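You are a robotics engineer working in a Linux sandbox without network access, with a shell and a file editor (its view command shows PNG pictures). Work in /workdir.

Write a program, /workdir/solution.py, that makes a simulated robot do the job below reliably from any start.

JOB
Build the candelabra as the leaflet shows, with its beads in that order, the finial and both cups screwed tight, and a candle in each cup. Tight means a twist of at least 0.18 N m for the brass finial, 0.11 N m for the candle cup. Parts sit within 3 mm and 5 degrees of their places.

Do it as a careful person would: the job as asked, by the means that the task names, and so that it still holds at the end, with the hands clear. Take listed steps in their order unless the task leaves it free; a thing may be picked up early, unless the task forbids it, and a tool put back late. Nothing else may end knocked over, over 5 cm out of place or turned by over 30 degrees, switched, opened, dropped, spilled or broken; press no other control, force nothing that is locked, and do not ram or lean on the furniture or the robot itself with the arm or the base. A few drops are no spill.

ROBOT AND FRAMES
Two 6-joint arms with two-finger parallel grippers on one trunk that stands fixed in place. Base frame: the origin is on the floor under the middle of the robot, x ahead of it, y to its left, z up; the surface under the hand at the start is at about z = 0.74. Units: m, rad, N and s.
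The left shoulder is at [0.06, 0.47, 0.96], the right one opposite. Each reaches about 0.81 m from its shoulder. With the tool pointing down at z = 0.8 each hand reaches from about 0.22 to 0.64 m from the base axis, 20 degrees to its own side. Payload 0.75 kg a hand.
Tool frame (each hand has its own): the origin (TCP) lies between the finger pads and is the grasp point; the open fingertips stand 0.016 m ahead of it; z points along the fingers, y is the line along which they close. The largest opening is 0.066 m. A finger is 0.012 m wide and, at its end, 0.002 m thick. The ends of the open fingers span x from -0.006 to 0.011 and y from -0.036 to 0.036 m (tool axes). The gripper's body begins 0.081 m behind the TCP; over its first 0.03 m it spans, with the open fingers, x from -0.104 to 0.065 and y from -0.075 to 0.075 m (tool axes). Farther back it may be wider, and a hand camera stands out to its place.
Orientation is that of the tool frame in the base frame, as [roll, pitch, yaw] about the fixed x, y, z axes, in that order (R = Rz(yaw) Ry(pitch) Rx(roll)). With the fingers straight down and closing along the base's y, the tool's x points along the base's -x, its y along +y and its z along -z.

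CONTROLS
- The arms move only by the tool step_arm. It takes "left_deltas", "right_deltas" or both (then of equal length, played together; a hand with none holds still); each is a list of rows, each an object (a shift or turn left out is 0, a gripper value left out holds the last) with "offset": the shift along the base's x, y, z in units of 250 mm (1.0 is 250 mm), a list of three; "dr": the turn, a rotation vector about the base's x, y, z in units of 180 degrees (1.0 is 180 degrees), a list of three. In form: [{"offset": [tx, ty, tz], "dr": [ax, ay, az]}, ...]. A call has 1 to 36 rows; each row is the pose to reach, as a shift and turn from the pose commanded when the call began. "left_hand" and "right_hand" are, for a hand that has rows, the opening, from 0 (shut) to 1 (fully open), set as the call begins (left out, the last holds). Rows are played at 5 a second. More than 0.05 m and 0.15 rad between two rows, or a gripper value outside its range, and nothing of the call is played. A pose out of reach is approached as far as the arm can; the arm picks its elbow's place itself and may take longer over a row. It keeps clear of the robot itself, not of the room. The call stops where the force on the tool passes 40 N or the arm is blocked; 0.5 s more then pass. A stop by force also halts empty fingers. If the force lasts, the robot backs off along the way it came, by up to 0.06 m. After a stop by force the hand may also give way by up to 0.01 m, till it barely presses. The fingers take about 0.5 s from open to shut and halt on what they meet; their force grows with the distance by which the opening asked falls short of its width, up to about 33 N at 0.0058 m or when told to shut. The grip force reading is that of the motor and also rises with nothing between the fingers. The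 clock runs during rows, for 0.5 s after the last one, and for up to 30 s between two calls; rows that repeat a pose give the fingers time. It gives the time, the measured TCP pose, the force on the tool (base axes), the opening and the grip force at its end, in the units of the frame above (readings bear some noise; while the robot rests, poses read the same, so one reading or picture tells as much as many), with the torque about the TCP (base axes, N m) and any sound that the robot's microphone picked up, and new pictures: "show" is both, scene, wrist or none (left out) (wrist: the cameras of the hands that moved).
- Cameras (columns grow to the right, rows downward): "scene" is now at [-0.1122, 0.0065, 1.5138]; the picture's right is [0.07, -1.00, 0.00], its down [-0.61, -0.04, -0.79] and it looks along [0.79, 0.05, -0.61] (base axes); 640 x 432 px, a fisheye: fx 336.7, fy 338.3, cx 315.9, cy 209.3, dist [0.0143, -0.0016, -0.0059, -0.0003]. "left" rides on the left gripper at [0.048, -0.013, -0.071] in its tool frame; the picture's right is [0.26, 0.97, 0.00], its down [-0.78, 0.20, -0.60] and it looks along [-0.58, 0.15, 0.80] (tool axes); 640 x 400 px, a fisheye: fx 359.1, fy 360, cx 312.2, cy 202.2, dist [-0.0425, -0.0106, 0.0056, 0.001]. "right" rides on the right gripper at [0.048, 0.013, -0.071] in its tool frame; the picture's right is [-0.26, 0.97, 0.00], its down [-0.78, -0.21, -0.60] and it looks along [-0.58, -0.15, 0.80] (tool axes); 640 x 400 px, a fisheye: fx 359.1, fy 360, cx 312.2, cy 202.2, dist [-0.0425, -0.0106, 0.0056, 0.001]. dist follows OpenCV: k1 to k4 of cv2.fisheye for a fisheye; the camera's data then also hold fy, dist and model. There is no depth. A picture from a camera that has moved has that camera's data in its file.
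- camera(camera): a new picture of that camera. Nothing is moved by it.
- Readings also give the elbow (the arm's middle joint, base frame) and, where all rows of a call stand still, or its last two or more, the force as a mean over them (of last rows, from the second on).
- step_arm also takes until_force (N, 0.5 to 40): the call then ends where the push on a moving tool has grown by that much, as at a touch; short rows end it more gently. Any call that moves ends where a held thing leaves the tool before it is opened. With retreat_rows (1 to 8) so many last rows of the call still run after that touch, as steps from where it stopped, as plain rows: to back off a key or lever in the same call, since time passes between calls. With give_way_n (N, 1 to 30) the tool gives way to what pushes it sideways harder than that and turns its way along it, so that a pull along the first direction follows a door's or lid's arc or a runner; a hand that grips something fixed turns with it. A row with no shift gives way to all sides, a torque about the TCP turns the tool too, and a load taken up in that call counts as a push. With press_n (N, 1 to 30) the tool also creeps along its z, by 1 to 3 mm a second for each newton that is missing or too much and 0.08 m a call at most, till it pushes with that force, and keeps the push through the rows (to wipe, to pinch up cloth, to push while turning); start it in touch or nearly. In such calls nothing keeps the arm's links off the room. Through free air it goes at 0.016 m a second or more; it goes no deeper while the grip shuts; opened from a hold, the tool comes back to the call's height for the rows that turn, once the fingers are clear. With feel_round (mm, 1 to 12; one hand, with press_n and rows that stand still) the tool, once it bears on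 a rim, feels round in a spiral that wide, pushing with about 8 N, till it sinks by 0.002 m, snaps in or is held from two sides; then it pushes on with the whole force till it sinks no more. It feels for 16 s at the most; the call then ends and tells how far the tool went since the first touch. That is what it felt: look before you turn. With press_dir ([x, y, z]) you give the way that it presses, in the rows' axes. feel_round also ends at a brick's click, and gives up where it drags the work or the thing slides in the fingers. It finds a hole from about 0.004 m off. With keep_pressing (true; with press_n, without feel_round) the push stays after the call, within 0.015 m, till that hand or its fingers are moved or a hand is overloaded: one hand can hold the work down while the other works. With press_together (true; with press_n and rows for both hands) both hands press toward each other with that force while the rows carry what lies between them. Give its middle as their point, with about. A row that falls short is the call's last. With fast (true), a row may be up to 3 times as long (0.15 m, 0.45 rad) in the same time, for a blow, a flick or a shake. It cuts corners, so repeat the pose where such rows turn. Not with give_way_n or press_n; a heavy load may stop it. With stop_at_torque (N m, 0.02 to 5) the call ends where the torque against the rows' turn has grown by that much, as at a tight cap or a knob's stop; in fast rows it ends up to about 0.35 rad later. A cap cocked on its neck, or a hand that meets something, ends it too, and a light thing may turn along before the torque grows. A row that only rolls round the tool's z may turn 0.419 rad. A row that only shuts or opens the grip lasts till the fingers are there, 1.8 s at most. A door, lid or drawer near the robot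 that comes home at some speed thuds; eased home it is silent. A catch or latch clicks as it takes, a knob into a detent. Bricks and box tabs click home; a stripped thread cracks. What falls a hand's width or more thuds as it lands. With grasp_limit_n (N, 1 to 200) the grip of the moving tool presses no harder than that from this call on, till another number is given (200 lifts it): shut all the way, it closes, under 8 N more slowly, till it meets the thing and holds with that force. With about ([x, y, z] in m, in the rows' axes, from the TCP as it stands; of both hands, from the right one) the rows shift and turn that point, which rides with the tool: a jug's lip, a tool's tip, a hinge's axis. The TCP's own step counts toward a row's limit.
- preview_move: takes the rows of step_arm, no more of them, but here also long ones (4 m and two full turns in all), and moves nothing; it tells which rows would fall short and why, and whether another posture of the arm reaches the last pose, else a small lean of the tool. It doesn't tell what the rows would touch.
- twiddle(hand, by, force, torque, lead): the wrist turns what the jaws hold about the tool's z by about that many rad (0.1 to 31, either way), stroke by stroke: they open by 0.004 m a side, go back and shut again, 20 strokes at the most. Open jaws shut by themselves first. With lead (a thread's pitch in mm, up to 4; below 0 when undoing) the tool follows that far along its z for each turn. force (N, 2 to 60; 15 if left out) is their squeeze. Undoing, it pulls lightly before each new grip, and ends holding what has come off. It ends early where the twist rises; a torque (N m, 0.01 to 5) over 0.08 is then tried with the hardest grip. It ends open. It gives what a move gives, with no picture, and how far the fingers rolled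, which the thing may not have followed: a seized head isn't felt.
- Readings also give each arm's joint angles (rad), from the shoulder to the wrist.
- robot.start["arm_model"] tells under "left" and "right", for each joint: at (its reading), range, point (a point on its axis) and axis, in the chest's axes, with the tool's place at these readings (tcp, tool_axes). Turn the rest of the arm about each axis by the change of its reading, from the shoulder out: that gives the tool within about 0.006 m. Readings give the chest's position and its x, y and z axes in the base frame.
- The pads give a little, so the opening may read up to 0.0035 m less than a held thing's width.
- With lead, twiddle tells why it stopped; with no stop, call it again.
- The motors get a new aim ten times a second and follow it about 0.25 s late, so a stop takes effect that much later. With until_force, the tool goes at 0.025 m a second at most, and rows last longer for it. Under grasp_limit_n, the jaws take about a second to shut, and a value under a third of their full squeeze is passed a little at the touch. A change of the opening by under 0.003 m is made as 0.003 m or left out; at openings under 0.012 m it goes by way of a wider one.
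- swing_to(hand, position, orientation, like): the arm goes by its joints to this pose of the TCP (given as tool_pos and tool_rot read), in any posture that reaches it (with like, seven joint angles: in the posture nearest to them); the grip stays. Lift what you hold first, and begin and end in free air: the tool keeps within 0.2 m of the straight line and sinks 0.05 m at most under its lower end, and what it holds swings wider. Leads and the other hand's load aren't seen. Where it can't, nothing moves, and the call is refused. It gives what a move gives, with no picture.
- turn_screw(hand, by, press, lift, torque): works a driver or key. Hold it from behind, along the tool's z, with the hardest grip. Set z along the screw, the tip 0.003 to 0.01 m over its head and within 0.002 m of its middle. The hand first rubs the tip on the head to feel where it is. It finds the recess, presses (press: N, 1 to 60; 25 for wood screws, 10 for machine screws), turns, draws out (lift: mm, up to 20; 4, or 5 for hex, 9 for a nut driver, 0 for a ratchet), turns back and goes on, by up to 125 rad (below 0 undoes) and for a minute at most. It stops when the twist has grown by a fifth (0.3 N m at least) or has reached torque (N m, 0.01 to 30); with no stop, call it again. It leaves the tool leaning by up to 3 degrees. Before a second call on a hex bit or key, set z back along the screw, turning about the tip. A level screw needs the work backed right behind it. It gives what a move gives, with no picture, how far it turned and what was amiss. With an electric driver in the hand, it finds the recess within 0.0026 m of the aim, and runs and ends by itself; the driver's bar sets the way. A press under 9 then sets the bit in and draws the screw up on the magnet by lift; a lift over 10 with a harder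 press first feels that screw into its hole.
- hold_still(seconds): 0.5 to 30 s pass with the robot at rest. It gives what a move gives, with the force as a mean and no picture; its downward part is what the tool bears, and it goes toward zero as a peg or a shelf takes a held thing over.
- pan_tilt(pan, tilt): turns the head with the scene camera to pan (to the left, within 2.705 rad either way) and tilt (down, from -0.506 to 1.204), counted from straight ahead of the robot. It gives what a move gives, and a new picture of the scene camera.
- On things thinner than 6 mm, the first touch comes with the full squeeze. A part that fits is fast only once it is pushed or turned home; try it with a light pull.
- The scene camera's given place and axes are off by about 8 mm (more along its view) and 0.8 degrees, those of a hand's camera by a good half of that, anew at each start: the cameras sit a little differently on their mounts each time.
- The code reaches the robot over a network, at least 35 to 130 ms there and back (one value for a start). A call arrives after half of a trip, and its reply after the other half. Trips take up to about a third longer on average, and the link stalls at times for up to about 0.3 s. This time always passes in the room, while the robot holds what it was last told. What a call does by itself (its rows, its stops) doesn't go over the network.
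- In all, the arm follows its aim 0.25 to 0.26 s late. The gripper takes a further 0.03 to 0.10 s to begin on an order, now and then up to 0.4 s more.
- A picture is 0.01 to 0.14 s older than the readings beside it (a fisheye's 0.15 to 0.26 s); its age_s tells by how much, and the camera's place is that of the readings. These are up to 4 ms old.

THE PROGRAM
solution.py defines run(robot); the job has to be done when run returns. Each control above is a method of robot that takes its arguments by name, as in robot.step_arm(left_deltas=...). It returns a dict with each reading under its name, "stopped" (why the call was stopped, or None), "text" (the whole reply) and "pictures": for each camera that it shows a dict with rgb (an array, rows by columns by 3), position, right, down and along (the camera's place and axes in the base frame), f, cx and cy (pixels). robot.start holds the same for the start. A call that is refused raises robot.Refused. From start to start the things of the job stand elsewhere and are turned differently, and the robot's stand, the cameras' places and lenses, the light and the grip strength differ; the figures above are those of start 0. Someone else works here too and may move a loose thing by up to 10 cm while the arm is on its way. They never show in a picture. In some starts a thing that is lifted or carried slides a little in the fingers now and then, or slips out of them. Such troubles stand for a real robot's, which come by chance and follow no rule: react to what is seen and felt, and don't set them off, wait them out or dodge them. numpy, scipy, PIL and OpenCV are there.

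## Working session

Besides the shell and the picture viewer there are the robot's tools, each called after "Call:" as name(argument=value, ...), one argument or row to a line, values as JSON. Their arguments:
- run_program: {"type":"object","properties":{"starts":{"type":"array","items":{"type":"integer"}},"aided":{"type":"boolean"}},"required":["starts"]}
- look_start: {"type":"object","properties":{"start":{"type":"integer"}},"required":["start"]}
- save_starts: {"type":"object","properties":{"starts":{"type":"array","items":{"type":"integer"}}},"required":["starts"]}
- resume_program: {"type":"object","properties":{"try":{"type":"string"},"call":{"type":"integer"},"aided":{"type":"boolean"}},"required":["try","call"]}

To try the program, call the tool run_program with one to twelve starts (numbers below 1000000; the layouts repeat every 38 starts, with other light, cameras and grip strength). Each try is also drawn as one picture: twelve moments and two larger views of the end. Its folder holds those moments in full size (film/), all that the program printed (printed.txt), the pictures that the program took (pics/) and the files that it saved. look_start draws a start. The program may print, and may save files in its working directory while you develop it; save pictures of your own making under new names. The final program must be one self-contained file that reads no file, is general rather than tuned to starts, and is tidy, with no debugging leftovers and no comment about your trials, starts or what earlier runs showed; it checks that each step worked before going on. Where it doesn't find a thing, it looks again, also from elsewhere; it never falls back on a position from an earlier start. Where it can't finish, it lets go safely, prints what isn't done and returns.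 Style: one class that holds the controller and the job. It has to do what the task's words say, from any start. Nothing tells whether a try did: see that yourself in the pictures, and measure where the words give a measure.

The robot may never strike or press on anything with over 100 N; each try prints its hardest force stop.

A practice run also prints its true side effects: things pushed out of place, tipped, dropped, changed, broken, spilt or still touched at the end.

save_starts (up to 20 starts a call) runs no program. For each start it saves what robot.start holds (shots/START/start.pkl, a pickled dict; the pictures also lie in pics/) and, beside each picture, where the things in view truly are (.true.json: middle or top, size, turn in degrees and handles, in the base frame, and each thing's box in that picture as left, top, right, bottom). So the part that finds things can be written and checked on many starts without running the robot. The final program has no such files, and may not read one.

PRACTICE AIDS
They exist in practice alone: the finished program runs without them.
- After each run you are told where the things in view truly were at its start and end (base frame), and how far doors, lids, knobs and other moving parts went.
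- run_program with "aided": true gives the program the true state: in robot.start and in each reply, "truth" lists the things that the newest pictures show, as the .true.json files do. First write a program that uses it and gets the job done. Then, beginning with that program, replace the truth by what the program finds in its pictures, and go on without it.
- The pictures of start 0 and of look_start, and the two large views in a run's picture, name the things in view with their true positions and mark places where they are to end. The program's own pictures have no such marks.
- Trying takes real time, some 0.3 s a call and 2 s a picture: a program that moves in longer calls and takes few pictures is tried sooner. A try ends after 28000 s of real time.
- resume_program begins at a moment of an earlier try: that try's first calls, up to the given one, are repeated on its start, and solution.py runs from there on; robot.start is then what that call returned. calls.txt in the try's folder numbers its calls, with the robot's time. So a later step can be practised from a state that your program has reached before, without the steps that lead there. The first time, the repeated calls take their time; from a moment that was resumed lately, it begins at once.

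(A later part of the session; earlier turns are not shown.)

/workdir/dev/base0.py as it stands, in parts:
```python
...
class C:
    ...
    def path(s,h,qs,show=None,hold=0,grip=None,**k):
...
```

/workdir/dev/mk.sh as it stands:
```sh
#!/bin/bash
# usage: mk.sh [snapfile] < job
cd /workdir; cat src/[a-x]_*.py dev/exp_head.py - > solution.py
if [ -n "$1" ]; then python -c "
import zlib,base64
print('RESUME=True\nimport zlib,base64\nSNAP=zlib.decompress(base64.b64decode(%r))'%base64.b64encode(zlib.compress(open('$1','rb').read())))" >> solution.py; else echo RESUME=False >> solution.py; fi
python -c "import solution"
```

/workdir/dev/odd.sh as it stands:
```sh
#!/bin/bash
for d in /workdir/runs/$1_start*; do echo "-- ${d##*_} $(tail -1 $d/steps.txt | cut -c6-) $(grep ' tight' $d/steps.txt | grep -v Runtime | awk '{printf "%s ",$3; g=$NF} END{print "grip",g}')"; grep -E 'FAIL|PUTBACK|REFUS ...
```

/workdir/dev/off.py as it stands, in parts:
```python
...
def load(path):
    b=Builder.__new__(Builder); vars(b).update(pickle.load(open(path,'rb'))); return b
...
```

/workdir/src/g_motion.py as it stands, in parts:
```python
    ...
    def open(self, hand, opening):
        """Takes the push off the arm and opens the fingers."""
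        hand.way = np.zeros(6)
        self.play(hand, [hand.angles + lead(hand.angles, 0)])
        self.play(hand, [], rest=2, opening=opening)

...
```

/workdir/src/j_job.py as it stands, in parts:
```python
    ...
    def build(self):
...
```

```bash
cd /workdir; ls runs | tail -20; ls runs/028_start22 | head -30; grep -n -i -E 'finial|SURVEY' runs/028_start22/steps.txt | cut -c1-220 | head -50
```

```text
026_start21
026_start27
026_start31
026_start34
026_start7
026_start9
027_start1
027_start10
027_start2
027_start3
027_start4
027_start5
027_start59
027_start6
027_start69
027_start8
028_start16
028_start22
028_start3
028_start59
calls.txt
film
film.png
log.pkl
pics
printed.txt
snap_173.pkl
snap_241.pkl
snap_31.pkl
snap_353.pkl
snap_443.pkl
snap_556.pkl
solution.py
steps.txt
1:  31 SURVEY None 61s missing [] []
3:  65 SURVEY dish 38s missing [] [('dish', [252.0, 305.0, 740.0], 0)]
17: 289 SURVEY None 42s missing [] [('green', [541.0, 158.0, 740.0], 0)]
30: 494 SURVEY None 41s missing [] [('red', [240.0, 378.0, 740.0], 0)]
34: 556 == finial t=694 real=604 cpu=38
35: 573 pick finial left 0.0 [244.  -87.6 740. ] calls 17 gap 24.8 found 0.66 [-0.1  0.2 10.5] [ 0.5 -0.2] roll 1.56
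36: 577 DROP FAIL finial 0.81
37: 607 SURVEY None 49s missing [] [('finial', [249.0, -77.0, 753.0], 90)]
38: 621 pick finial right 0.88 [248.9 -77.  753. ] calls 14 gap 24.8 found 0.35 [ 0.1 -0.   8.4] [-50.5  -0.2] roll 0.54
39: 637 put finial [430.3  61.7 740. ]
40: 653 pick finial left 0.0 [430.3  61.7 740. ] calls 16 gap 26.6 found 0.25 [0.8 0.  6.3] [-0.5  0.2] roll -0.07
41: 668 PUTBACK finial [370.7  59.9 740. ]
42: 668 MOUNTFAIL finial found 0.54 False T(372,73,781 y98 t44) T(338,171,740 y-48 t0)
43: 700 SURVEY finial 41s missing [] [('finial', [351.0, 77.0, 740.0], 0)]
44: 700 PICKFAIL finial left 0.0 [370.7  59.9 740. ] calls 32 gap 66.1 found 0.17 False roll -0.0
45: 715 pick finial left 0.0 [350.6  76.9 740. ] calls 15 gap 25.2 found 0.46 [1.2 1.  9. ] [0.5 0.1] roll -0.21
49: 794 PUTBACK finial [370.  61. 740.]
50: 794 MOUNTFAIL finial found 0.5 False T(366,74,772 y-41 t125) T(338,171,740 y-48 t0)
51: 810 pick finial left 0.0 [370.  61. 740.] calls 16 gap 25.2 found 0.43 [0.  2.2 8.6] [1.5 5.5] roll -0.0
52: 828 PUTBACK finial [370.   60.6 740. ]
53: 828 MOUNTFAIL finial found 0.48 False T(365,75,770 y-99 t124) T(338,171,740 y-48 t0)
54: 844 pick finial left 0.0 [370.   60.6 740. ] calls 16 gap 24.8 found 0.38 [-0.6  0.   7.9] [ 0.7 -0.3] roll 0.12
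56: 892 PUTBACK finial [370.2  59.6 740. ]
57: 892 MOUNTFAIL finial found 0.43 False T(368,74,774 y-114 t125) T(338,171,740 y-48 t0)
58: 912 pick finial left 0.0 [370.2  59.6 740. ] calls 20 gap 24.8 found 0.39 [-1.3  0.   8.5] [0.6 0.5] roll -0.04
59: 932 PUTBACK finial [370.6  60.1 740. ]
60: 932 MOUNTFAIL finial found 0.44 False T(365,73,773 y-96 t125) T(338,171,740 y-48 t0)
61: 950 pick finial left 0.0 [370.6  60.1 740. ] calls 18 gap 25.2 found 0.41 [0.8 0.9 8.3] [ 0.1 -5.9] roll -0.01
62: 968 PUTBACK finial [370.3  58.8 740. ]
63: 968 MOUNTFAIL finial found 0.34 False T(367,72,771 y-95 t127) T(338,171,740 y-48 t0)
64: 986 pick finial left 0.0 [370.3  58.8 740. ] calls 18 gap 24.8 found 0.35 [-0.   0.   8.7] [0.2 0.3] roll 0.1
67:1056 PUTBACK finial [370.2  59.9 740. ]
68:1056 MOUNTFAIL finial found 0.52 False T(369,71,779 y-69 t124) T(338,171,740 y-48 t0)
84:RuntimeError: the finial does not go on
```

Call:
run_program(
  starts=[87,93,94,95,97,99,100,101,104,105],
)

```text
start 87: the program ran to its end; ended at 1657 s after 1298 calls; force stops 0; side effects: none; picture: runs/029_start87/film.png
truly, at the start (base frame, m): candelabra foot middle [0.42, -0.041, 0.818], turned -22.0 degrees; blue clay bead middle [0.418, 0.361, 0.755], turned 110.0 degrees; cream clay bead middle [0.567, 0.057, 0.748], turned -126.0 degrees; green clay bead middle [0.448, 0.188, 0.759], turned -36.0 degrees; candelabra arm middle [0.568, 0.242, 0.764], turned 106.0 degrees; red clay bead middle [0.421, 0.104, 0.752], turned -40.0 degrees; drip dish middle [0.58, -0.223, 0.746], turned 18.0 degrees; beeswax candle middle [0.536, -0.335, 0.795], turned -96.0 degrees; drip dish middle [0.365, -0.407, 0.746], turned 162.0 degrees; beeswax candle middle [0.529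, -0.405, 0.795], turned -96.0 degrees; brass finial middle [0.456, -0.311, 0.756], turned 5.0 degrees; candle cup middle [0.577, -0.075, 0.757], turned 29.0 degrees; candle cup middle [0.49, -0.247, 0.757], turned 119.0 degrees; candle block middle [0.532, -0.37, 0.753], turned -96.0 degrees; arm rest middle [0.557, 0.207, 0.747], turned -79.0 degrees
truly, at the end (base frame, m): candelabra foot middle [0.416, -0.183, 0.818], turned 21.0 degrees; blue clay bead middle [0.416, -0.183, 0.783], turned 39.0 degrees; cream clay bead middle [0.416, -0.183, 0.806], turned -160.0 degrees; green clay bead middle [0.416, -0.183, 0.833], turned -100.0 degrees; candelabra arm middle [0.416, -0.183, 0.862], turned 40.0 degrees; red clay bead middle [0.416, -0.183, 0.872], turned -74.0 degrees; drip dish middle [0.352, -0.237, 0.866], turned 36.0 degrees; beeswax candle middle [0.48, -0.128, 0.928], turned -81.0 degrees; drip dish middle [0.481, -0.128, 0.866], turned -169.0 degrees; beeswax candle middle [0.351, -0.238, 0.928], turned -65.0 degrees; brass finial middle [0.416, -0.183, 0.899], turned 6.0 degrees; candle cup middle [0.481, -0.128, 0.881], turned -56.0 degrees; candle cup middle [0.351, -0.238, 0.881], turned -171.0 degrees; candle block middle [0.532, -0.371, 0.753], turned -96.0 degrees

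start 93: the program ran to its end; ended at 1307 s after 1105 calls; force stops 0; side effects: none; picture: runs/029_start93/film.png
truly, at the start (base frame, m): candelabra foot middle [0.5, 0.006, 0.818], turned -178.0 degrees; blue clay bead middle [0.576, 0.144, 0.755], turned -90.0 degrees; cream clay bead middle [0.444, 0.302, 0.748], turned 13.0 degrees; green clay bead middle [0.507, 0.164, 0.759], turned -62.0 degrees; candelabra arm middle [0.38, 0.441, 0.75], turned -146.0 degrees; red clay bead middle [0.342, 0.218, 0.752], turned 68.0 degrees; drip dish middle [0.411, -0.183, 0.746], turned -132.0 degrees; beeswax candle middle [0.512, -0.175, 0.795], turned -82.0 degrees; drip dish middle [0.294, 0.007, 0.746], turned 101.0 degrees; beeswax candle middle [0.522, -0.244, 0.795], turned -82.0 degrees; brass finial middle [0.362, 0.064, 0.756], turned 172.0 degrees; candle cup middle [0.42, 0.142, 0.757], turned 85.0 degrees; candle cup middle [0.392, -0.004, 0.757], turned 116.0 degrees; candle block middle [0.517, -0.21, 0.753], turned -82.0 degrees; arm rest middle [0.545, 0.34, 0.747], turned -90.0 degrees; leaflet middle [0.742, 0.203, 0.873], turned -84.0 degrees
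truly, at the end (base frame, m): candelabra foot middle [0.335, 0.011, 0.818], turned 159.0 degrees; blue clay bead middle [0.335, 0.011, 0.783], turned -128.0 degrees; cream clay bead middle [0.335, 0.011, 0.806], turned -38.0 degrees; green clay bead middle [0.335, 0.011, 0.833], turned -175.0 degrees; candelabra arm middle [0.335, 0.011, 0.862], turned 91.0 degrees; red clay bead middle [0.335, 0.012, 0.872], turned -12.0 degrees; drip dish middle [0.337, -0.073, 0.866], turned -123.0 degrees; beeswax candle middle [0.332, 0.096, 0.928], turned -89.0 degrees; drip dish middle [0.333, 0.096, 0.866], turned 111.0 degrees; beeswax candle middle [0.337, -0.074, 0.928], turned -51.0 degrees; brass finial middle [0.335, 0.011, 0.899], turned 156.0 degrees; candle cup middle [0.333, 0.096, 0.881], turned -36.0 degrees; candle cup middle [0.337, -0.074, 0.881], turned 89.0 degrees

start 94: the program ran to its end; ended at 1474 s after 1332 calls; force stops 0; side effects: none; picture: runs/029_start94/film.png
truly, at the start (base frame, m): candelabra foot middle [0.461, -0.057, 0.818], turned 163.0 degrees; blue clay bead middle [0.475, 0.129, 0.755], turned -46.0 degrees; cream clay bead middle [0.578, 0.368, 0.748], turned 141.0 degrees; green clay bead middle [0.253, 0.279, 0.759], turned 85.0 degrees; candelabra arm middle [0.43, 0.4, 0.75], turned 178.0 degrees; red clay bead middle [0.272, -0.119, 0.752], turned 2.0 degrees; drip dish middle [0.363, 0.204, 0.746], turned 79.0 degrees; beeswax candle middle [0.492, -0.191, 0.795], turned -101.0 degrees; drip dish middle [0.241, -0.299, 0.746], turned -88.0 degrees; beeswax candle middle [0.479, -0.26, 0.795], turned -101.0 degrees; brass finial middle [0.345, -0.036, 0.756], turned 101.0 degrees; candle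 cup middle [0.313, -0.174, 0.757], turned 44.0 degrees; candle cup middle [0.378, 0.126, 0.757], turned 87.0 degrees; arm rest middle [0.495, 0.29, 0.747], turned -90.0 degrees; candle block middle [0.485, -0.225, 0.753], turned -101.0 degrees; leaflet middle [0.709, 0.002, 0.873], turned -101.0 degrees
truly, at the end (base frame, m): candelabra foot middle [0.302, -0.045, 0.818], turned 134.0 degrees; blue clay bead middle [0.302, -0.046, 0.783], turned -93.0 degrees; cream clay bead middle [0.302, -0.045, 0.806], turned 62.0 degrees; green clay bead middle [0.302, -0.045, 0.833], turned -81.0 degrees; candelabra arm middle [0.302, -0.045, 0.862], turned 94.0 degrees; red clay bead middle [0.302, -0.045, 0.872], turned -34.0 degrees; drip dish middle [0.296, 0.039, 0.866], turned 53.0 degrees; beeswax candle middle [0.307, -0.13, 0.928], turned -78.0 degrees; drip dish middle [0.307, -0.13, 0.866], turned -74.0 degrees; beeswax candle middle [0.296, 0.04, 0.928], turned -71.0 degrees; brass finial middle [0.302, -0.045, 0.899], turned 76.0 degrees; candle cup middle [0.307, -0.13, 0.881], turned 39.0 degrees; candle cup middle [0.296, 0.04, 0.881], turned 62.0 degrees

start 95: the program ran to its end; ended at 1464 s after 1238 calls; force stops 0; side effects: none; picture: runs/029_start95/film.png
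truly, at the start (base frame, m): candelabra foot middle [0.518, -0.059, 0.818], turned 71.0 degrees; blue clay bead middle [0.277, 0.265, 0.755], turned 164.0 degrees; cream clay bead middle [0.557, 0.376, 0.748], turned 124.0 degrees; green clay bead middle [0.39, 0.362, 0.759], turned 136.0 degrees; candelabra arm middle [0.47, 0.158, 0.75], turned 78.0 degrees; red clay bead middle [0.278, 0.057, 0.752], turned -174.0 degrees; drip dish middle [0.448, -0.222, 0.746], turned 7.0 degrees; beeswax candle middle [0.598, -0.221, 0.795], turned -64.0 degrees; drip dish middle [0.343, -0.135, 0.746], turned -19.0 degrees; beeswax candle middle [0.629, -0.284, 0.795], turned -64.0 degrees; brass finial middle [0.398, 0.153, 0.756], turned 52.0 degrees; candle cup middle [0.475, -0.344, 0.757], turned -22.0 degrees; candle cup middle [0.366, 0.064, 0.757], turned -110.0 degrees; arm rest middle [0.525, 0.225, 0.747], turned -87.0 degrees; candle block middle [0.613, -0.253, 0.753], turned -64.0 degrees; leaflet middle [0.731, 0.096, 0.873], turned -93.0 degrees
truly, at the end (base frame, m): candelabra foot middle [0.364, -0.068, 0.818], turned 60.0 degrees; blue clay bead middle [0.364, -0.067, 0.783], turned -107.0 degrees; cream clay bead middle [0.364, -0.068, 0.806], turned 170.0 degrees; green clay bead middle [0.365, -0.068, 0.833], turned -149.0 degrees; candelabra arm middle [0.364, -0.068, 0.862], turned -26.0 degrees; red clay bead middle [0.364, -0.068, 0.872], turned 154.0 degrees; drip dish middle [0.288, -0.03, 0.866], turned 50.0 degrees; beeswax candle middle [0.288, -0.03, 0.928], turned -26.0 degrees; drip dish middle [0.44, -0.105, 0.866], turned -21.0 degrees; beeswax candle middle [0.44, -0.105, 0.928], turned -33.0 degrees; brass finial middle [0.364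, -0.068, 0.899], turned -43.0 degrees; candle cup middle [0.287, -0.03, 0.881], turned 24.0 degrees; candle cup middle [0.44, -0.105, 0.881], turned -138.0 degrees

start 97: the program ran to its end; ended at 1240 s after 1028 calls; force stops 0; side effects: none; picture: runs/029_start97/film.png
truly, at the start (base frame, m): candelabra foot middle [0.258, -0.044, 0.818], turned -133.0 degrees; blue clay bead middle [0.292, 0.309, 0.755], turned 6.0 degrees; cream clay bead middle [0.203, 0.332, 0.748], turned -115.0 degrees; green clay bead middle [0.226, 0.2, 0.759], turned 43.0 degrees; candelabra arm middle [0.504, 0.159, 0.76], turned -102.0 degrees; red clay bead middle [0.314, 0.139, 0.752], turned -96.0 degrees; drip dish middle [0.449, -0.03, 0.746], turned 87.0 degrees; beeswax candle middle [0.526, -0.203, 0.795], turned -63.0 degrees; drip dish middle [0.409, -0.165, 0.746], turned -103.0 degrees; beeswax candle middle [0.558, -0.265, 0.795], turned -63.0 degrees; brass finial middle [0.436, 0.081, 0.756], turned 143.0 degrees; candle cup middle [0.48, -0.114, 0.757], turned -110.0 degrees; candle cup middle [0.334, -0.381, 0.757], turned 74.0 degrees; candle block middle [0.542, -0.234, 0.753], turned -63.0 degrees; arm rest middle [0.495, 0.253, 0.747], turned -82.0 degrees; leaflet middle [0.678, 0.074, 0.873], turned -96.0 degrees
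truly, at the end (base frame, m): candelabra foot middle [0.287, -0.071, 0.818], turned -135.0 degrees; blue clay bead middle [0.287, -0.071, 0.783], turned 112.0 degrees; cream clay bead middle [0.287, -0.071, 0.806], turned 15.0 degrees; green clay bead middle [0.287, -0.071, 0.833], turned 155.0 degrees; candelabra arm middle [0.287, -0.071, 0.862], turned -66.0 degrees; red clay bead middle [0.287, -0.071, 0.872], turned -112.0 degrees; drip dish middle [0.322, -0.149, 0.866], turned 94.0 degrees; beeswax candle middle [0.322, -0.148, 0.928], turned -36.0 degrees; drip dish middle [0.252, 0.007, 0.866], turned -77.0 degrees; beeswax candle middle [0.253, 0.007, 0.928], turned -14.0 degrees; brass finial middle [0.287, -0.071, 0.899], turned 135.0 degrees; candle cup middle [0.322, -0.148, 0.881], turned -105.0 degrees; candle cup middle [0.253, 0.007, 0.881], turned 124.0 degrees

start 99: the program ran to its end; ended at 1550 s after 1259 calls; force stops 0; side effects: none; picture: runs/029_start99/film.png
truly, at the start (base frame, m): candelabra foot middle [0.452, 0.029, 0.818], turned 175.0 degrees; blue clay bead middle [0.576, 0.075, 0.755], turned 81.0 degrees; cream clay bead middle [0.303, 0.189, 0.748], turned -77.0 degrees; green clay bead middle [0.571, -0.012, 0.759], turned -85.0 degrees; candelabra arm middle [0.307, 0.28, 0.75], turned 175.0 degrees; red clay bead middle [0.341, -0.125, 0.752], turned 49.0 degrees; drip dish middle [0.499, -0.147, 0.746], turned -81.0 degrees; beeswax candle middle [0.594, -0.199, 0.795], turned -79.0 degrees; drip dish middle [0.378, -0.255, 0.746], turned 149.0 degrees; beeswax candle middle [0.608, -0.268, 0.795], turned -79.0 degrees; brass finial middle [0.326, 0.133, 0.756], turned 3.0 degrees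; candle cup middle [0.407, -0.11, 0.757], turned -7.0 degrees; candle cup middle [0.592, -0.117, 0.757], turned 34.0 degrees; candle block middle [0.601, -0.234, 0.753], turned -79.0 degrees; arm rest middle [0.465, 0.23, 0.747], turned -57.0 degrees
truly, at the end (base frame, m): candelabra foot middle [0.359, -0.045, 0.818], turned 168.0 degrees; blue clay bead middle [0.359, -0.044, 0.783], turned 51.0 degrees; cream clay bead middle [0.359, -0.044, 0.806], turned 121.0 degrees; green clay bead middle [0.358, -0.044, 0.833], turned 48.0 degrees; candelabra arm middle [0.359, -0.044, 0.862], turned -83.0 degrees; red clay bead middle [0.36, -0.044, 0.872], turned -62.0 degrees; drip dish middle [0.369, -0.129, 0.866], turned -71.0 degrees; beeswax candle middle [0.349, 0.041, 0.928], turned -45.0 degrees; drip dish middle [0.349, 0.04, 0.866], turned -87.0 degrees; beeswax candle middle [0.368, -0.128, 0.928], turned -45.0 degrees; brass finial middle [0.359, -0.045, 0.899], turned 113.0 degrees; candle cup middle [0.368, -0.129, 0.881], turned -27.0 degrees; candle cup middle [0.349, 0.04, 0.881], turned 105.0 degrees

start 100: the program ran to its end; ended at 1556 s after 1228 calls; force stops 0; side effects: none; picture: runs/029_start100/film.png
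truly, at the start (base frame, m): candelabra foot middle [0.407, -0.079, 0.818], turned 112.0 degrees; blue clay bead middle [0.427, 0.16, 0.755], turned -117.0 degrees; cream clay bead middle [0.253, 0.016, 0.748], turned 139.0 degrees; green clay bead middle [0.295, 0.245, 0.759], turned 146.0 degrees; candelabra arm middle [0.521, 0.158, 0.759], turned 80.0 degrees; red clay bead middle [0.371, 0.245, 0.752], turned -1.0 degrees; drip dish middle [0.246, -0.124, 0.746], turned -76.0 degrees; beeswax candle middle [0.542, -0.192, 0.795], turned -91.0 degrees; drip dish middle [0.371, -0.291, 0.746], turned 163.0 degrees; beeswax candle middle [0.541, -0.262, 0.795], turned -91.0 degrees; brass finial middle [0.363, 0.084, 0.756], turned -31.0 degrees; candle cup middle [0.413, 0.09, 0.757], turned 174.0 degrees; candle cup middle [0.451, -0.243, 0.757], turned 141.0 degrees; candle block middle [0.541, -0.227, 0.753], turned -91.0 degrees; arm rest middle [0.517, 0.284, 0.747], turned -107.0 degrees; leaflet middle [0.721, -0.029, 0.873], turned -99.0 degrees
truly, at the end (base frame, m): candelabra foot middle [0.312, -0.103, 0.818], turned 69.0 degrees; blue clay bead middle [0.313, -0.103, 0.783], turned 56.0 degrees; cream clay bead middle [0.313, -0.104, 0.806], turned 126.0 degrees; green clay bead middle [0.313, -0.104, 0.833], turned -39.0 degrees; candelabra arm middle [0.313, -0.104, 0.862], turned 97.0 degrees; red clay bead middle [0.313, -0.104, 0.872], turned 171.0 degrees; drip dish middle [0.323, -0.187, 0.866], turned -170.0 degrees; beeswax candle middle [0.302, -0.02, 0.928], turned -61.0 degrees; drip dish middle [0.302, -0.019, 0.866], turned 174.0 degrees; beeswax candle middle [0.324, -0.188, 0.928], turned -75.0 degrees; brass finial middle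 [0.312, -0.103, 0.899], turned -115.0 degrees; candle cup middle [0.323, -0.188, 0.881], turned 140.0 degrees; candle cup middle [0.302, -0.02, 0.881], turned 105.0 degrees

start 101: the program ran to its end; ended at 1446 s after 1198 calls; force stops 0; side effects: none; picture: runs/029_start101/film.png
truly, at the start (base frame, m): candelabra foot middle [0.459, -0.013, 0.818], turned 2.0 degrees; blue clay bead middle [0.272, 0.182, 0.755], turned -89.0 degrees; cream clay bead middle [0.286, 0.299, 0.748], turned -173.0 degrees; green clay bead middle [0.309, -0.055, 0.759], turned -146.0 degrees; candelabra arm middle [0.485, 0.278, 0.764], turned -97.0 degrees; red clay bead middle [0.37, 0.267, 0.752], turned -86.0 degrees; drip dish middle [0.41, -0.32, 0.746], turned 99.0 degrees; beeswax candle middle [0.454, -0.166, 0.795], turned -101.0 degrees; drip dish middle [0.303, -0.347, 0.746], turned 51.0 degrees; beeswax candle middle [0.441, -0.234, 0.795], turned -101.0 degrees; brass finial middle [0.561, 0.156, 0.756], turned 138.0 degrees; candle cup middle [0.527, -0.246, 0.757], turned -100.0 degrees; candle cup middle [0.337, -0.122, 0.757], turned -12.0 degrees; candle block middle [0.447, -0.2, 0.753], turned -101.0 degrees; arm rest middle [0.473, 0.294, 0.747], turned -96.0 degrees; leaflet middle [0.719, -0.094, 0.873], turned -91.0 degrees
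truly, at the end (base frame, m): candelabra foot middle [0.317, 0.048, 0.818], turned -26.0 degrees; blue clay bead middle [0.317, 0.048, 0.783], turned -85.0 degrees; cream clay bead middle [0.317, 0.048, 0.806], turned 157.0 degrees; green clay bead middle [0.317, 0.048, 0.833], turned -132.0 degrees; candelabra arm middle [0.316, 0.049, 0.862], turned -102.0 degrees; red clay bead middle [0.317, 0.048, 0.872], turned -116.0 degrees; drip dish middle [0.299, -0.034, 0.866], turned 120.0 degrees; beeswax candle middle [0.299, -0.034, 0.928], turned -79.0 degrees; drip dish middle [0.334, 0.133, 0.866], turned -163.0 degrees; beeswax candle middle [0.334, 0.132, 0.928], turned 74.0 degrees; brass finial middle [0.317, 0.048, 0.899], turned 110.0 degrees; candle cup middle [0.299, -0.034, 0.881], turned -67.0 degrees; candle cup middle [0.334, 0.132, 0.881], turned -68.0 degrees; arm rest middle [0.473, 0.294, 0.747], turned -96.0 degrees

start 104: the program ran to its end; ended at 1596 s after 1305 calls; force stops 0; side effects: none; picture: runs/029_start104/film.png
truly, at the start (base frame, m): candelabra foot middle [0.507, 0.091, 0.818], turned -93.0 degrees; blue clay bead middle [0.597, 0.222, 0.755], turned -26.0 degrees; cream clay bead middle [0.351, 0.332, 0.748], turned 15.0 degrees; green clay bead middle [0.4, 0.236, 0.759], turned -110.0 degrees; candelabra arm middle [0.584, 0.426, 0.753], turned 156.0 degrees; red clay bead middle [0.483, 0.281, 0.752], turned 40.0 degrees; drip dish middle [0.331, 0.077, 0.746], turned 16.0 degrees; beeswax candle middle [0.512, -0.131, 0.795], turned -99.0 degrees; drip dish middle [0.509, -0.035, 0.746], turned -57.0 degrees; beeswax candle middle [0.502, -0.2, 0.795], turned -99.0 degrees; brass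 finial middle [0.636, 0.037, 0.756], turned -115.0 degrees; candle cup middle [0.629, -0.057, 0.757], turned -32.0 degrees; candle cup middle [0.404, -0.198, 0.757], turned -28.0 degrees; candle block middle [0.507, -0.166, 0.753], turned -99.0 degrees
truly, at the end (base frame, m): candelabra foot middle [0.35, 0.101, 0.818], turned -93.0 degrees; blue clay bead middle [0.35, 0.102, 0.783], turned -14.0 degrees; cream clay bead middle [0.35, 0.101, 0.806], turned -19.0 degrees; green clay bead middle [0.351, 0.102, 0.833], turned -145.0 degrees; candelabra arm middle [0.351, 0.102, 0.862], turned 46.0 degrees; red clay bead middle [0.35, 0.102, 0.872], turned 6.0 degrees; drip dish middle [0.41, 0.162, 0.866], turned 21.0 degrees; beeswax candle middle [0.512, -0.131, 0.795], turned -99.0 degrees; drip dish middle [0.293, 0.041, 0.866], turned 126.0 degrees; beeswax candle middle [0.502, -0.2, 0.795], turned -99.0 degrees; brass finial middle [0.35, 0.101, 0.899], turned 84.0 degrees; candle cup middle [0.629, -0.057, 0.757], turned -32.0 degrees; candle cup middle [0.292, 0.04, 0.881], turned -87.0 degrees
Not finished: the cup does not come tight. Still to mount: cup, cup, candle, candle

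start 105: the program ran to its end; ended at 1555 s after 1371 calls; force stops 0; side effects: none; picture: runs/029_start105/film.png
truly, at the start (base frame, m): candelabra foot middle [0.366, 0.174, 0.818], turned -3.0 degrees; blue clay bead middle [0.292, -0.006, 0.755], turned -106.0 degrees; cream clay bead middle [0.251, 0.198, 0.748], turned 80.0 degrees; green clay bead middle [0.405, 0.291, 0.759], turned -168.0 degrees; candelabra arm middle [0.541, 0.265, 0.764], turned 85.0 degrees; red clay bead middle [0.541, 0.415, 0.752], turned 22.0 degrees; drip dish middle [0.242, 0.116, 0.746], turned 27.0 degrees; beeswax candle middle [0.524, -0.21, 0.795], turned -80.0 degrees; drip dish middle [0.512, -0.05, 0.746], turned -30.0 degrees; beeswax candle middle [0.536, -0.278, 0.795], turned -80.0 degrees; brass finial middle [0.439, 0.028, 0.756], turned 164.0 degrees; candle cup middle [0.448, -0.143, 0.757], turned -43.0 degrees; candle cup middle [0.359, -0.111, 0.757], turned -65.0 degrees; candle block middle [0.53, -0.244, 0.753], turned -80.0 degrees; arm rest middle [0.522, 0.233, 0.747], turned -81.0 degrees; leaflet middle [0.71, 0.005, 0.873], turned -92.0 degrees
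truly, at the end (base frame, m): candelabra foot middle [0.319, 0.052, 0.818], turned -12.0 degrees; blue clay bead middle [0.319, 0.052, 0.783], turned -173.0 degrees; cream clay bead middle [0.319, 0.052, 0.806], turned 176.0 degrees; green clay bead middle [0.319, 0.052, 0.833], turned 152.0 degrees; candelabra arm middle [0.319, 0.052, 0.862], turned 77.0 degrees; red clay bead middle [0.318, 0.052, 0.872], turned -44.0 degrees; drip dish middle [0.3, -0.03, 0.866], turned -179.0 degrees; beeswax candle middle [0.337, 0.134, 0.928], turned -126.0 degrees; drip dish middle [0.337, 0.135, 0.866], turned -46.0 degrees; beeswax candle middle [0.3, -0.031, 0.928], turned -43.0 degrees; brass finial middle [0.319, 0.052, 0.899], turned 142.0 degrees; candle cup middle [0.299, -0.031, 0.881], turned -31.0 degrees; candle cup middle [0.338, 0.135, 0.881], turned 0.0 degrees
```

```bash
cd /workdir; cp solution.py dev/solution_029.py; ls runs/029_start104; tail -130 runs/029_start104/calls.txt | cut -c1-170 | awk 'NR%1==0' | head -70; ls runs/029_start104/pics | tail -12
```

```text
calls.txt
film
film.png
pics
printed.txt
solution.py
1176 1458.5 s step_arm
1177 1459.3 s step_arm
1178 1460.1 s step_arm
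1179 1461.0 s step_arm
1180 1461.8 s step_arm
1181 1462.6 s step_arm
1182 1463.5 s step_arm
1183 1464.3 s step_arm
1184 1465.1 s step_arm
1185 1465.9 s step_arm
1186 1467.3 s step_arm
1187 1468.3 s step_arm
1188 1469.1 s step_arm
1189 1469.9 s step_arm
1190 1470.8 s step_arm
1191 1471.7 s step_arm
1192 1472.5 s step_arm
1193 1473.5 s step_arm
1194 1474.3 s step_arm
1195 1475.2 s step_arm
1196 1476.0 s step_arm
1197 1477.2 s step_arm
1198 1479.4 s step_arm
1199 1480.3 s step_arm
1200 1481.3 s step_arm
1201 1482.1 s step_arm
1202 1483.0 s step_arm
1203 1483.8 s step_arm
1204 1484.6 s step_arm
1205 1485.4 s step_arm
1206 1486.3 s step_arm
1207 1487.1 s step_arm
1208 1488.5 s step_arm
1209 1489.5 s step_arm
1210 1490.3 s step_arm
1211 1491.6 s step_arm
1212 1493.6 s step_arm
1213 1494.4 s step_arm
1214 1495.9 s step_arm
1215 1496.7 s step_arm
1216 1497.6 s step_arm
1217 1498.4 s step_arm
1218 1499.2 s step_arm
1219 1500.0 s step_arm
1220 1500.9 s step_arm
1221 1501.7 s step_arm
1222 1502.6 s step_arm
1223 1503.4 s step_arm
1224 1504.3 s step_arm
1225 1505.5 s step_arm
1226 1507.7 s step_arm
1227 1508.5 s step_arm
1228 1509.5 s step_arm
1229 1510.9 s step_arm
1230 1511.9 s step_arm
1231 1512.8 s step_arm
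1232 1514.0 s step_arm
1233 1516.0 s step_arm
1234 1516.8 s step_arm
1235 1517.8 s step_arm
1236 1518.6 s step_arm
1237 1519.4 s step_arm
1238 1520.2 s step_arm
1239 1521.0 s step_arm
1240 1521.9 s step_arm
1241 1522.7 s step_arm
1242 1523.5 s step_arm
1243 1524.3 s step_arm
1244 1525.2 s step_arm
1245 1526.0 s step_arm
956_right.json
956_right.png
958_right.json
958_right.png
970_right.json
970_right.png
972_right.json
972_right.png
976_right.json
976_right.png
992_right.json
992_right.png
```

View /workdir/runs/029_start104/film.png

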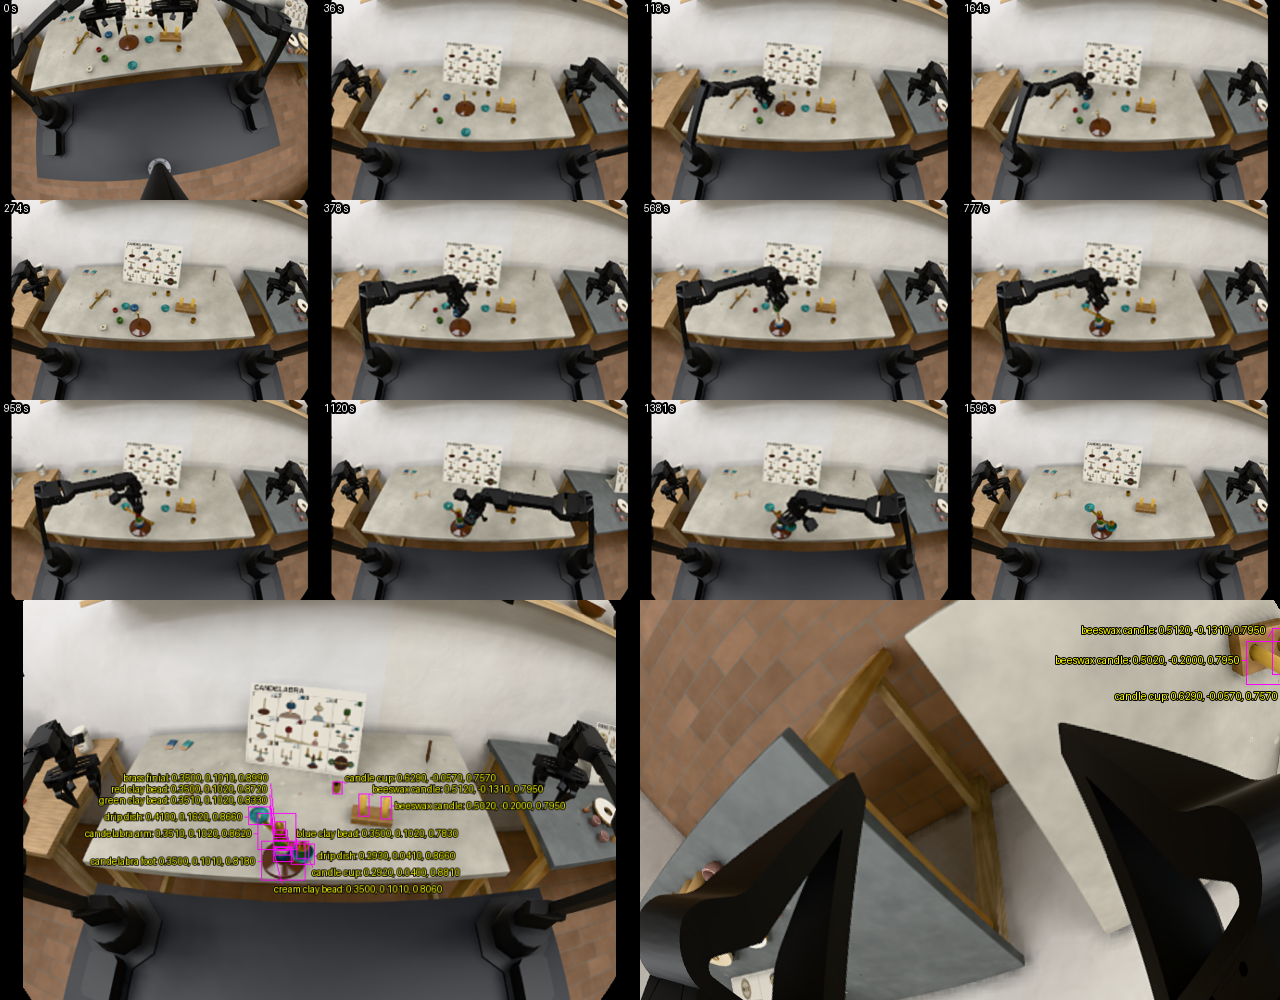

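```bash
cd /workdir; dev/mk.sh <<'E'
def job(s,robot): s.build()
E
awk '{print $1,$2}' runs/029_start104/calls.txt | tail -330 | awk 'NR>1{d=$2-p; if(d>1.9) printf "%s:%.1f ",$1,d} {p=$2}'; echo; ls runs/029_start104/pics | grep png | sort -n | tail -32 | tr '\n' ' '
```

```text
978:3.5 992:6.0 1014:2.2 1025:2.0 1048:2.2 1062:2.2 1087:2.2 1100:2.0 1122:2.2 1134:2.0 1149:2.2 1167:2.0 1198:2.2 1212:2.0 1226:2.2 1233:2.0 1259:2.3 1267:2.2 1282:2.2 1298:1.9 1304:8.0 
903_right.png 905_right.png 922_right.png 954_right.png 956_right.png 958_right.png 970_right.png 972_right.png 976_right.png 992_right.png 1001_right.png 1022_right.png 1031_right.png 1048_right.png 1067_right.png 1079_right.png 1102_right.png 1116_right.png 1141_right.png 1155_right.png 1177_right.png 1189_right.png 1204_right.png 1222_right.png 1254_right.png 1268_right.png 1282_right.png 1289_right.png 1316_right.png 1324_right.png 1339_right.png 1351_right.png 
```

Call:
run_program(
  starts=[104,30,32,33],
  aided=true,
)

```text
start 104: the program ran to its end; ended at 1498 s after 1193 calls; force stops 0; side effects: none; picture: runs/030_start104/film.png
truly, at the start (base frame, m): candelabra foot middle [0.507, 0.091, 0.818], turned -93.0 degrees; blue clay bead middle [0.597, 0.222, 0.755], turned -26.0 degrees; cream clay bead middle [0.351, 0.332, 0.748], turned 15.0 degrees; green clay bead middle [0.4, 0.236, 0.759], turned -110.0 degrees; candelabra arm middle [0.584, 0.426, 0.753], turned 156.0 degrees; red clay bead middle [0.483, 0.281, 0.752], turned 40.0 degrees; drip dish middle [0.331, 0.077, 0.746], turned 16.0 degrees; beeswax candle middle [0.512, -0.131, 0.795], turned -99.0 degrees; drip dish middle [0.509, -0.035, 0.746], turned -57.0 degrees; beeswax candle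 middle [0.502, -0.2, 0.795], turned -99.0 degrees; brass finial middle [0.636, 0.037, 0.756], turned -115.0 degrees; candle cup middle [0.629, -0.057, 0.757], turned -32.0 degrees; candle cup middle [0.404, -0.198, 0.757], turned -28.0 degrees; candle block middle [0.507, -0.166, 0.753], turned -99.0 degrees
truly, at the end (base frame, m): candelabra foot middle [0.375, 0.119, 0.818], turned -84.0 degrees; blue clay bead middle [0.375, 0.12, 0.783], turned -60.0 degrees; cream clay bead middle [0.375, 0.119, 0.806], turned -8.0 degrees; green clay bead middle [0.375, 0.12, 0.833], turned -134.0 degrees; candelabra arm middle [0.375, 0.12, 0.862], turned -126.0 degrees; red clay bead middle [0.375, 0.12, 0.872], turned 19.0 degrees; drip dish middle [0.325, 0.05, 0.866], turned 18.0 degrees; beeswax candle middle [0.324, 0.051, 0.928], turned -74.0 degrees; drip dish middle [0.425, 0.187, 0.866], turned -56.0 degrees; beeswax candle middle [0.425, 0.188, 0.928], turned -66.0 degrees; brass finial middle [0.375, 0.119, 0.899], turned 146.0 degrees; candle cup middle [0.325, 0.051, 0.881], turned -64.0 degrees; candle cup middle [0.425, 0.188, 0.881], turned 147.0 degrees

start 30: the program ran to its end; ended at 1421 s after 1147 calls; force stops 0; side effects: none; picture: runs/030_start30/film.png
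truly, at the start (base frame, m): candelabra foot middle [0.502, 0.005, 0.818], turned -178.0 degrees; blue clay bead middle [0.396, 0.166, 0.755], turned -168.0 degrees; cream clay bead middle [0.301, 0.309, 0.748], turned 69.0 degrees; green clay bead middle [0.352, -0.031, 0.759], turned 59.0 degrees; candelabra arm middle [0.51, 0.272, 0.764], turned -103.0 degrees; red clay bead middle [0.429, 0.339, 0.752], turned -76.0 degrees; drip dish middle [0.328, -0.127, 0.746], turned -134.0 degrees; beeswax candle middle [0.452, -0.121, 0.795], turned -81.0 degrees; drip dish middle [0.524, -0.312, 0.746], turned 38.0 degrees; beeswax candle middle [0.462, -0.19, 0.795], turned -81.0 degrees; brass finial middle [0.381, 0.23, 0.756], turned -158.0 degrees; candle cup middle [0.534, -0.117, 0.757], turned 100.0 degrees; candle cup middle [0.367, 0.067, 0.757], turned -167.0 degrees; candle block middle [0.457, -0.155, 0.753], turned -81.0 degrees; arm rest middle [0.503, 0.32, 0.747], turned -82.0 degrees
truly, at the end (base frame, m): candelabra foot middle [0.348, 0.111, 0.818], turned -179.0 degrees; blue clay bead middle [0.348, 0.111, 0.783], turned -178.0 degrees; cream clay bead middle [0.348, 0.11, 0.806], turned 47.0 degrees; green clay bead middle [0.348, 0.111, 0.833], turned 67.0 degrees; candelabra arm middle [0.347, 0.111, 0.862], turned -175.0 degrees; drip dish middle [0.432, 0.12, 0.866], turned -93.0 degrees; beeswax candle middle [0.262, 0.104, 0.928], turned -30.0 degrees; drip dish middle [0.264, 0.104, 0.866], turned 135.0 degrees; beeswax candle middle [0.432, 0.119, 0.928], turned 43.0 degrees; brass finial middle [0.348, 0.111, 0.899], turned 132.0 degrees; candle cup middle [0.263, 0.104, 0.881], turned 55.0 degrees; candle cup middle [0.432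, 0.119, 0.881], turned -171.0 degrees; arm rest middle [0.503, 0.32, 0.747], turned -82.0 degrees

start 32: the program ran to its end; ended at 1347 s after 1173 calls; force stops 0; side effects: none; picture: runs/030_start32/film.png
truly, at the start (base frame, m): candelabra foot middle [0.538, 0.012, 0.818], turned 178.0 degrees; blue clay bead middle [0.319, -0.032, 0.755], turned -173.0 degrees; cream clay bead middle [0.301, 0.427, 0.748], turned 98.0 degrees; green clay bead middle [0.536, 0.199, 0.759], turned 151.0 degrees; candelabra arm middle [0.527, 0.399, 0.75], turned 3.0 degrees; red clay bead middle [0.376, 0.324, 0.752], turned -174.0 degrees; drip dish middle [0.302, 0.176, 0.746], turned 25.0 degrees; beeswax candle middle [0.551, -0.148, 0.795], turned -91.0 degrees; drip dish middle [0.406, 0.162, 0.746], turned -21.0 degrees; beeswax candle middle [0.549, -0.218, 0.795], turned -91.0 degrees; brass finial middle [0.355, 0.387, 0.756], turned 3.0 degrees; candle cup middle [0.42, -0.273, 0.757], turned -95.0 degrees; candle cup middle [0.373, -0.1, 0.757], turned 98.0 degrees; arm rest middle [0.512, 0.311, 0.747], turned -89.0 degrees; candle block middle [0.55, -0.183, 0.753], turned -91.0 degrees
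truly, at the end (base frame, m): candelabra foot middle [0.343, 0.121, 0.818], turned 163.0 degrees; blue clay bead middle [0.343, 0.121, 0.783], turned -177.0 degrees; cream clay bead middle [0.343, 0.121, 0.806], turned 44.0 degrees; green clay bead middle [0.343, 0.12, 0.833], turned 133.0 degrees; candelabra arm middle [0.343, 0.12, 0.862], turned -16.0 degrees; red clay bead middle [0.343, 0.121, 0.872], turned 148.0 degrees; drip dish middle [0.425, 0.096, 0.866], turned 18.0 degrees; beeswax candle middle [0.262, 0.144, 0.928], turned 0.0 degrees; drip dish middle [0.262, 0.143, 0.866], turned -42.0 degrees; beeswax candle middle [0.425, 0.097, 0.928], turned 29.0 degrees; brass finial middle [0.343, 0.121, 0.899], turned -60.0 degrees; candle cup middle [0.261, 0.144, 0.881], turned -48.0 degrees; candle cup middle [0.425, 0.097, 0.881], turned 119.0 degrees; arm rest middle [0.512, 0.311, 0.747], turned -89.0 degrees

start 33: the program ran to its end; ended at 1469 s after 1242 calls; force stops 0; side effects: none; picture: runs/030_start33/film.png
truly, at the start (base frame, m): candelabra foot middle [0.429, 0.104, 0.818], turned -124.0 degrees; blue clay bead middle [0.343, 0.262, 0.755], turned 110.0 degrees; cream clay bead middle [0.298, 0.12, 0.748], turned 96.0 degrees; green clay bead middle [0.599, 0.167, 0.759], turned -140.0 degrees; candelabra arm middle [0.336, 0.493, 0.75], turned -110.0 degrees; red clay bead middle [0.274, 0.187, 0.752], turned -39.0 degrees; drip dish middle [0.491, -0.162, 0.746], turned -34.0 degrees; beeswax candle middle [0.591, -0.147, 0.795], turned -81.0 degrees; drip dish middle [0.462, -0.077, 0.746], turned -94.0 degrees; beeswax candle middle [0.602, -0.217, 0.795], turned -81.0 degrees; brass finial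 middle [0.738, 0.351, 0.756], turned 9.0 degrees; candle cup middle [0.293, -0.084, 0.757], turned -108.0 degrees; candle cup middle [0.589, 0.068, 0.757], turned -65.0 degrees; candle block middle [0.596, -0.182, 0.753], turned -81.0 degrees; arm rest middle [0.545, 0.34, 0.747], turned -90.0 degrees; leaflet middle [0.766, 0.04, 0.873], turned -91.0 degrees
truly, at the end (base frame, m): candelabra foot middle [0.344, -0.038, 0.818], turned -138.0 degrees; blue clay bead middle [0.344, -0.037, 0.783], turned -149.0 degrees; cream clay bead middle [0.344, -0.038, 0.806], turned 69.0 degrees; green clay bead middle [0.344, -0.038, 0.833], turned -179.0 degrees; candelabra arm middle [0.344, -0.037, 0.862], turned -73.0 degrees; red clay bead middle [0.343, -0.038, 0.872], turned 163.0 degrees; drip dish middle [0.369, -0.118, 0.866], turned -30.0 degrees; beeswax candle middle [0.318, 0.044, 0.928], turned -50.0 degrees; drip dish middle [0.319, 0.043, 0.866], turned -148.0 degrees; beeswax candle middle [0.369, -0.119, 0.928], turned -48.0 degrees; brass finial middle [0.344, -0.038, 0.899], turned -77.0 degrees; candle cup middle [0.369, -0.118, 0.881], turned -153.0 degrees; candle cup middle [0.318, 0.044, 0.881], turned -51.0 degrees
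```

```bash
cd /workdir; dev/odd.sh 030; grep -A8 '== cup' runs/030_start104/steps.txt | cut -c1-260; python - <<'E'
import glob,json,cv2,numpy as np,os
fs=sorted(glob.glob('runs/029_start104/pics/*_right.png'),key=lambda f:int(os.path.basename(f).split('_')[0]))[-26:]
ims=[]
for f in fs:
    j=json.load(open(f[:-3]+'json')); 
    if f==fs[0]: print(j.keys())
    print(os.path.basename(f),np.round(np.array(j['position'])*1e3,1),round(np.degrees(np.arctan2(j['along'][1],j['along'][0]))))
    im=cv2.imread(f)[::-1,::-1][20:380,140:500]; im=cv2.resize(im,(240,240),interpolation=cv2.INTER_AREA); cv2.putText(im,os.path.basename(f)[:4],(2,14),0,.5,(0,0,255),2); ims.append(im)
ims=ims[-24:]
cv2.imwrite('view/a.png',np.vstack([np.hstack(ims[i:i+6]) for i in range(0,24,6)]))
E
```

```text
-- start104 END real=1974 cpu=99 0.24 0.27 0.19 0.2 grip 32.6
 334 SURVEY arm 57s missing [] []
 334 PICKFAIL arm left 0.0 [589.9 422.  743.1] calls 42 gap 66.0 found 0.86 False roll -0.04
-- start30 END real=1852 cpu=64 0.16 0.25 0.21 0.23 grip 30.6
 627 SURVEY dish 45s missing [] [('dish', [285.0, -215.0, 740.0], 0)]
 627 PICKFAIL dish left 0.5 [ 327.3 -133.   740. ] calls 33 gap 65.9 found 0.0 False roll 0.07
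-- start32 END real=1799 cpu=61 0.22 0.2 0.2 0.2 0.21 grip 22.9
 300 SURVEY green 51s missing [] [('green', [451.0, 144.0, 740.0], 0)]
 300 PICKFAIL green left 0.0 [531.2 195.2 740. ] calls 32 gap 65.9 found 0.0 False roll 0.02
-- start33 END real=1990 cpu=82 0.21 0.25 0.23 0.18 grip 32.6
 781 == cup t=936 real=1112 cpu=61
 797 pick cup right 0.65 [629.3 -64.5 740. ] calls 16 gap 29.0 found 0.82 [ 1.7 -0.1  9.4] [-37.7  -0.1] roll -0.22
 812 put cup [491.7  91.2 740. ]
 829 pick cup left 0.0 [491.7  91.2 740. ] calls 17 gap 28.8 found 0.86 [-0.5  0.1  6.2] [0.7 0.5] roll -0.5
 861   in [ 0.2 -0.3 -5.4] of 12.0 calls 18 F 9.2 found 0.79 0.98 0.92 [-0.4  0.1  6. ] [0.9 0.6]
 869   regrip  128.1/5/0.7 127.3/3/0.7 126.3/6/0.7 125.7/4/0.7 124.3/15/0.7 T(325,50,864 y-61 t0)T(376,119,740 y-84 t0)
 911   tight 0.19 21 25 grip 33.2
 914 mounted cup found 0.69 [-0.1  0.2  0.2] T(325,50,864 y-61 t0) T(376,119,740 y-84 t0)
 914 == cup t=1128 real=1440 cpu=71
 933 pick cup right 0.65 [ 403.8 -202.8  740. ] calls 19 gap 28.8 found 0.73 [-0.5 -0.1  6.2] [-35.9   0.4] roll 2.42
 947 put cup [491.2  89.9 740. ]
 962 pick cup left 0.0 [491.2  89.9 740. ] calls 15 gap 28.8 found 0.79 [-1.   0.1  8.3] [ 0.3 -0.5] roll 0.81
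 994   in [ 0.3  0.  -5.1] of 12.0 calls 23 F 7.1 found 0.76 0.99 0.88 [-0.6  0.1  5.7] [ 0.7 -0.7]
1003   regrip  127.4/6/0.7 126.8/3/0.7 125.8/3/0.7 125.0/3/0.7 124.2/15/0.7 T(425,188,864 y150 t0)T(375,119,740 y-84 t0)
1041   tight 0.2 20 29 grip 32.6
1044 mounted cup found 0.7 [-0.3 -0.3  0.2] T(425,188,864 y150 t0) T(375,119,740 y-84 t0)
1044 == candle t=1319 real=1765 cpu=77
dict_keys(['position', 'right', 'down', 'along', 'f', 'cx', 'cy', 'fy', 'dist', 'model', 'age_s'])
970_right.png [ 360.5 -214.5  882.2] 29
972_right.png [ 303.3   85.2 1013.4] -82
976_right.png [296.9  98.3 978.7] -83
992_right.png [344.4  76.7 968.9] -150
1001_right.png [343.   77.5 961.3] -151
1022_right.png [336.3  73.5 967.7] -153
1031_right.png [335.4  76.5 963.5] -154
1048_right.png [257.1   7.3 962.7] 54
1067_right.png [324.2  72.1 963.7] -152
1079_right.png [252.    3.1 950.4] 55
1102_right.png [322.   65.7 974.4] -155
1116_right.png [252.4   1.  947.8] 55
1141_right.png [318.7  60.8 974.6] -158
1155_right.png [250.9  -2.4 944.9] 55
1177_right.png [316.2  59.8 976.6] -160
1189_right.png [247.5  -5.8 942.8] 56
1204_right.png [314.1  58.4 978.3] -162
1222_right.png [246.6  -6.3 939.7] 56
1254_right.png [310.   56.3 978.1] -167
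1268_right.png [245.9  -8.4 939.6] 57
1282_right.png [307.1  56.1 975.5] -165
1289_right.png [246.1 -10.6 937.1] 57
1316_right.png [307.5  50.7 980.3] -169
1324_right.png [247.2 -13.4 937.4] 57
1339_right.png [304.4  52.1 979.9] -168
1351_right.png [ 304.9   51.  1030.9] -179
```

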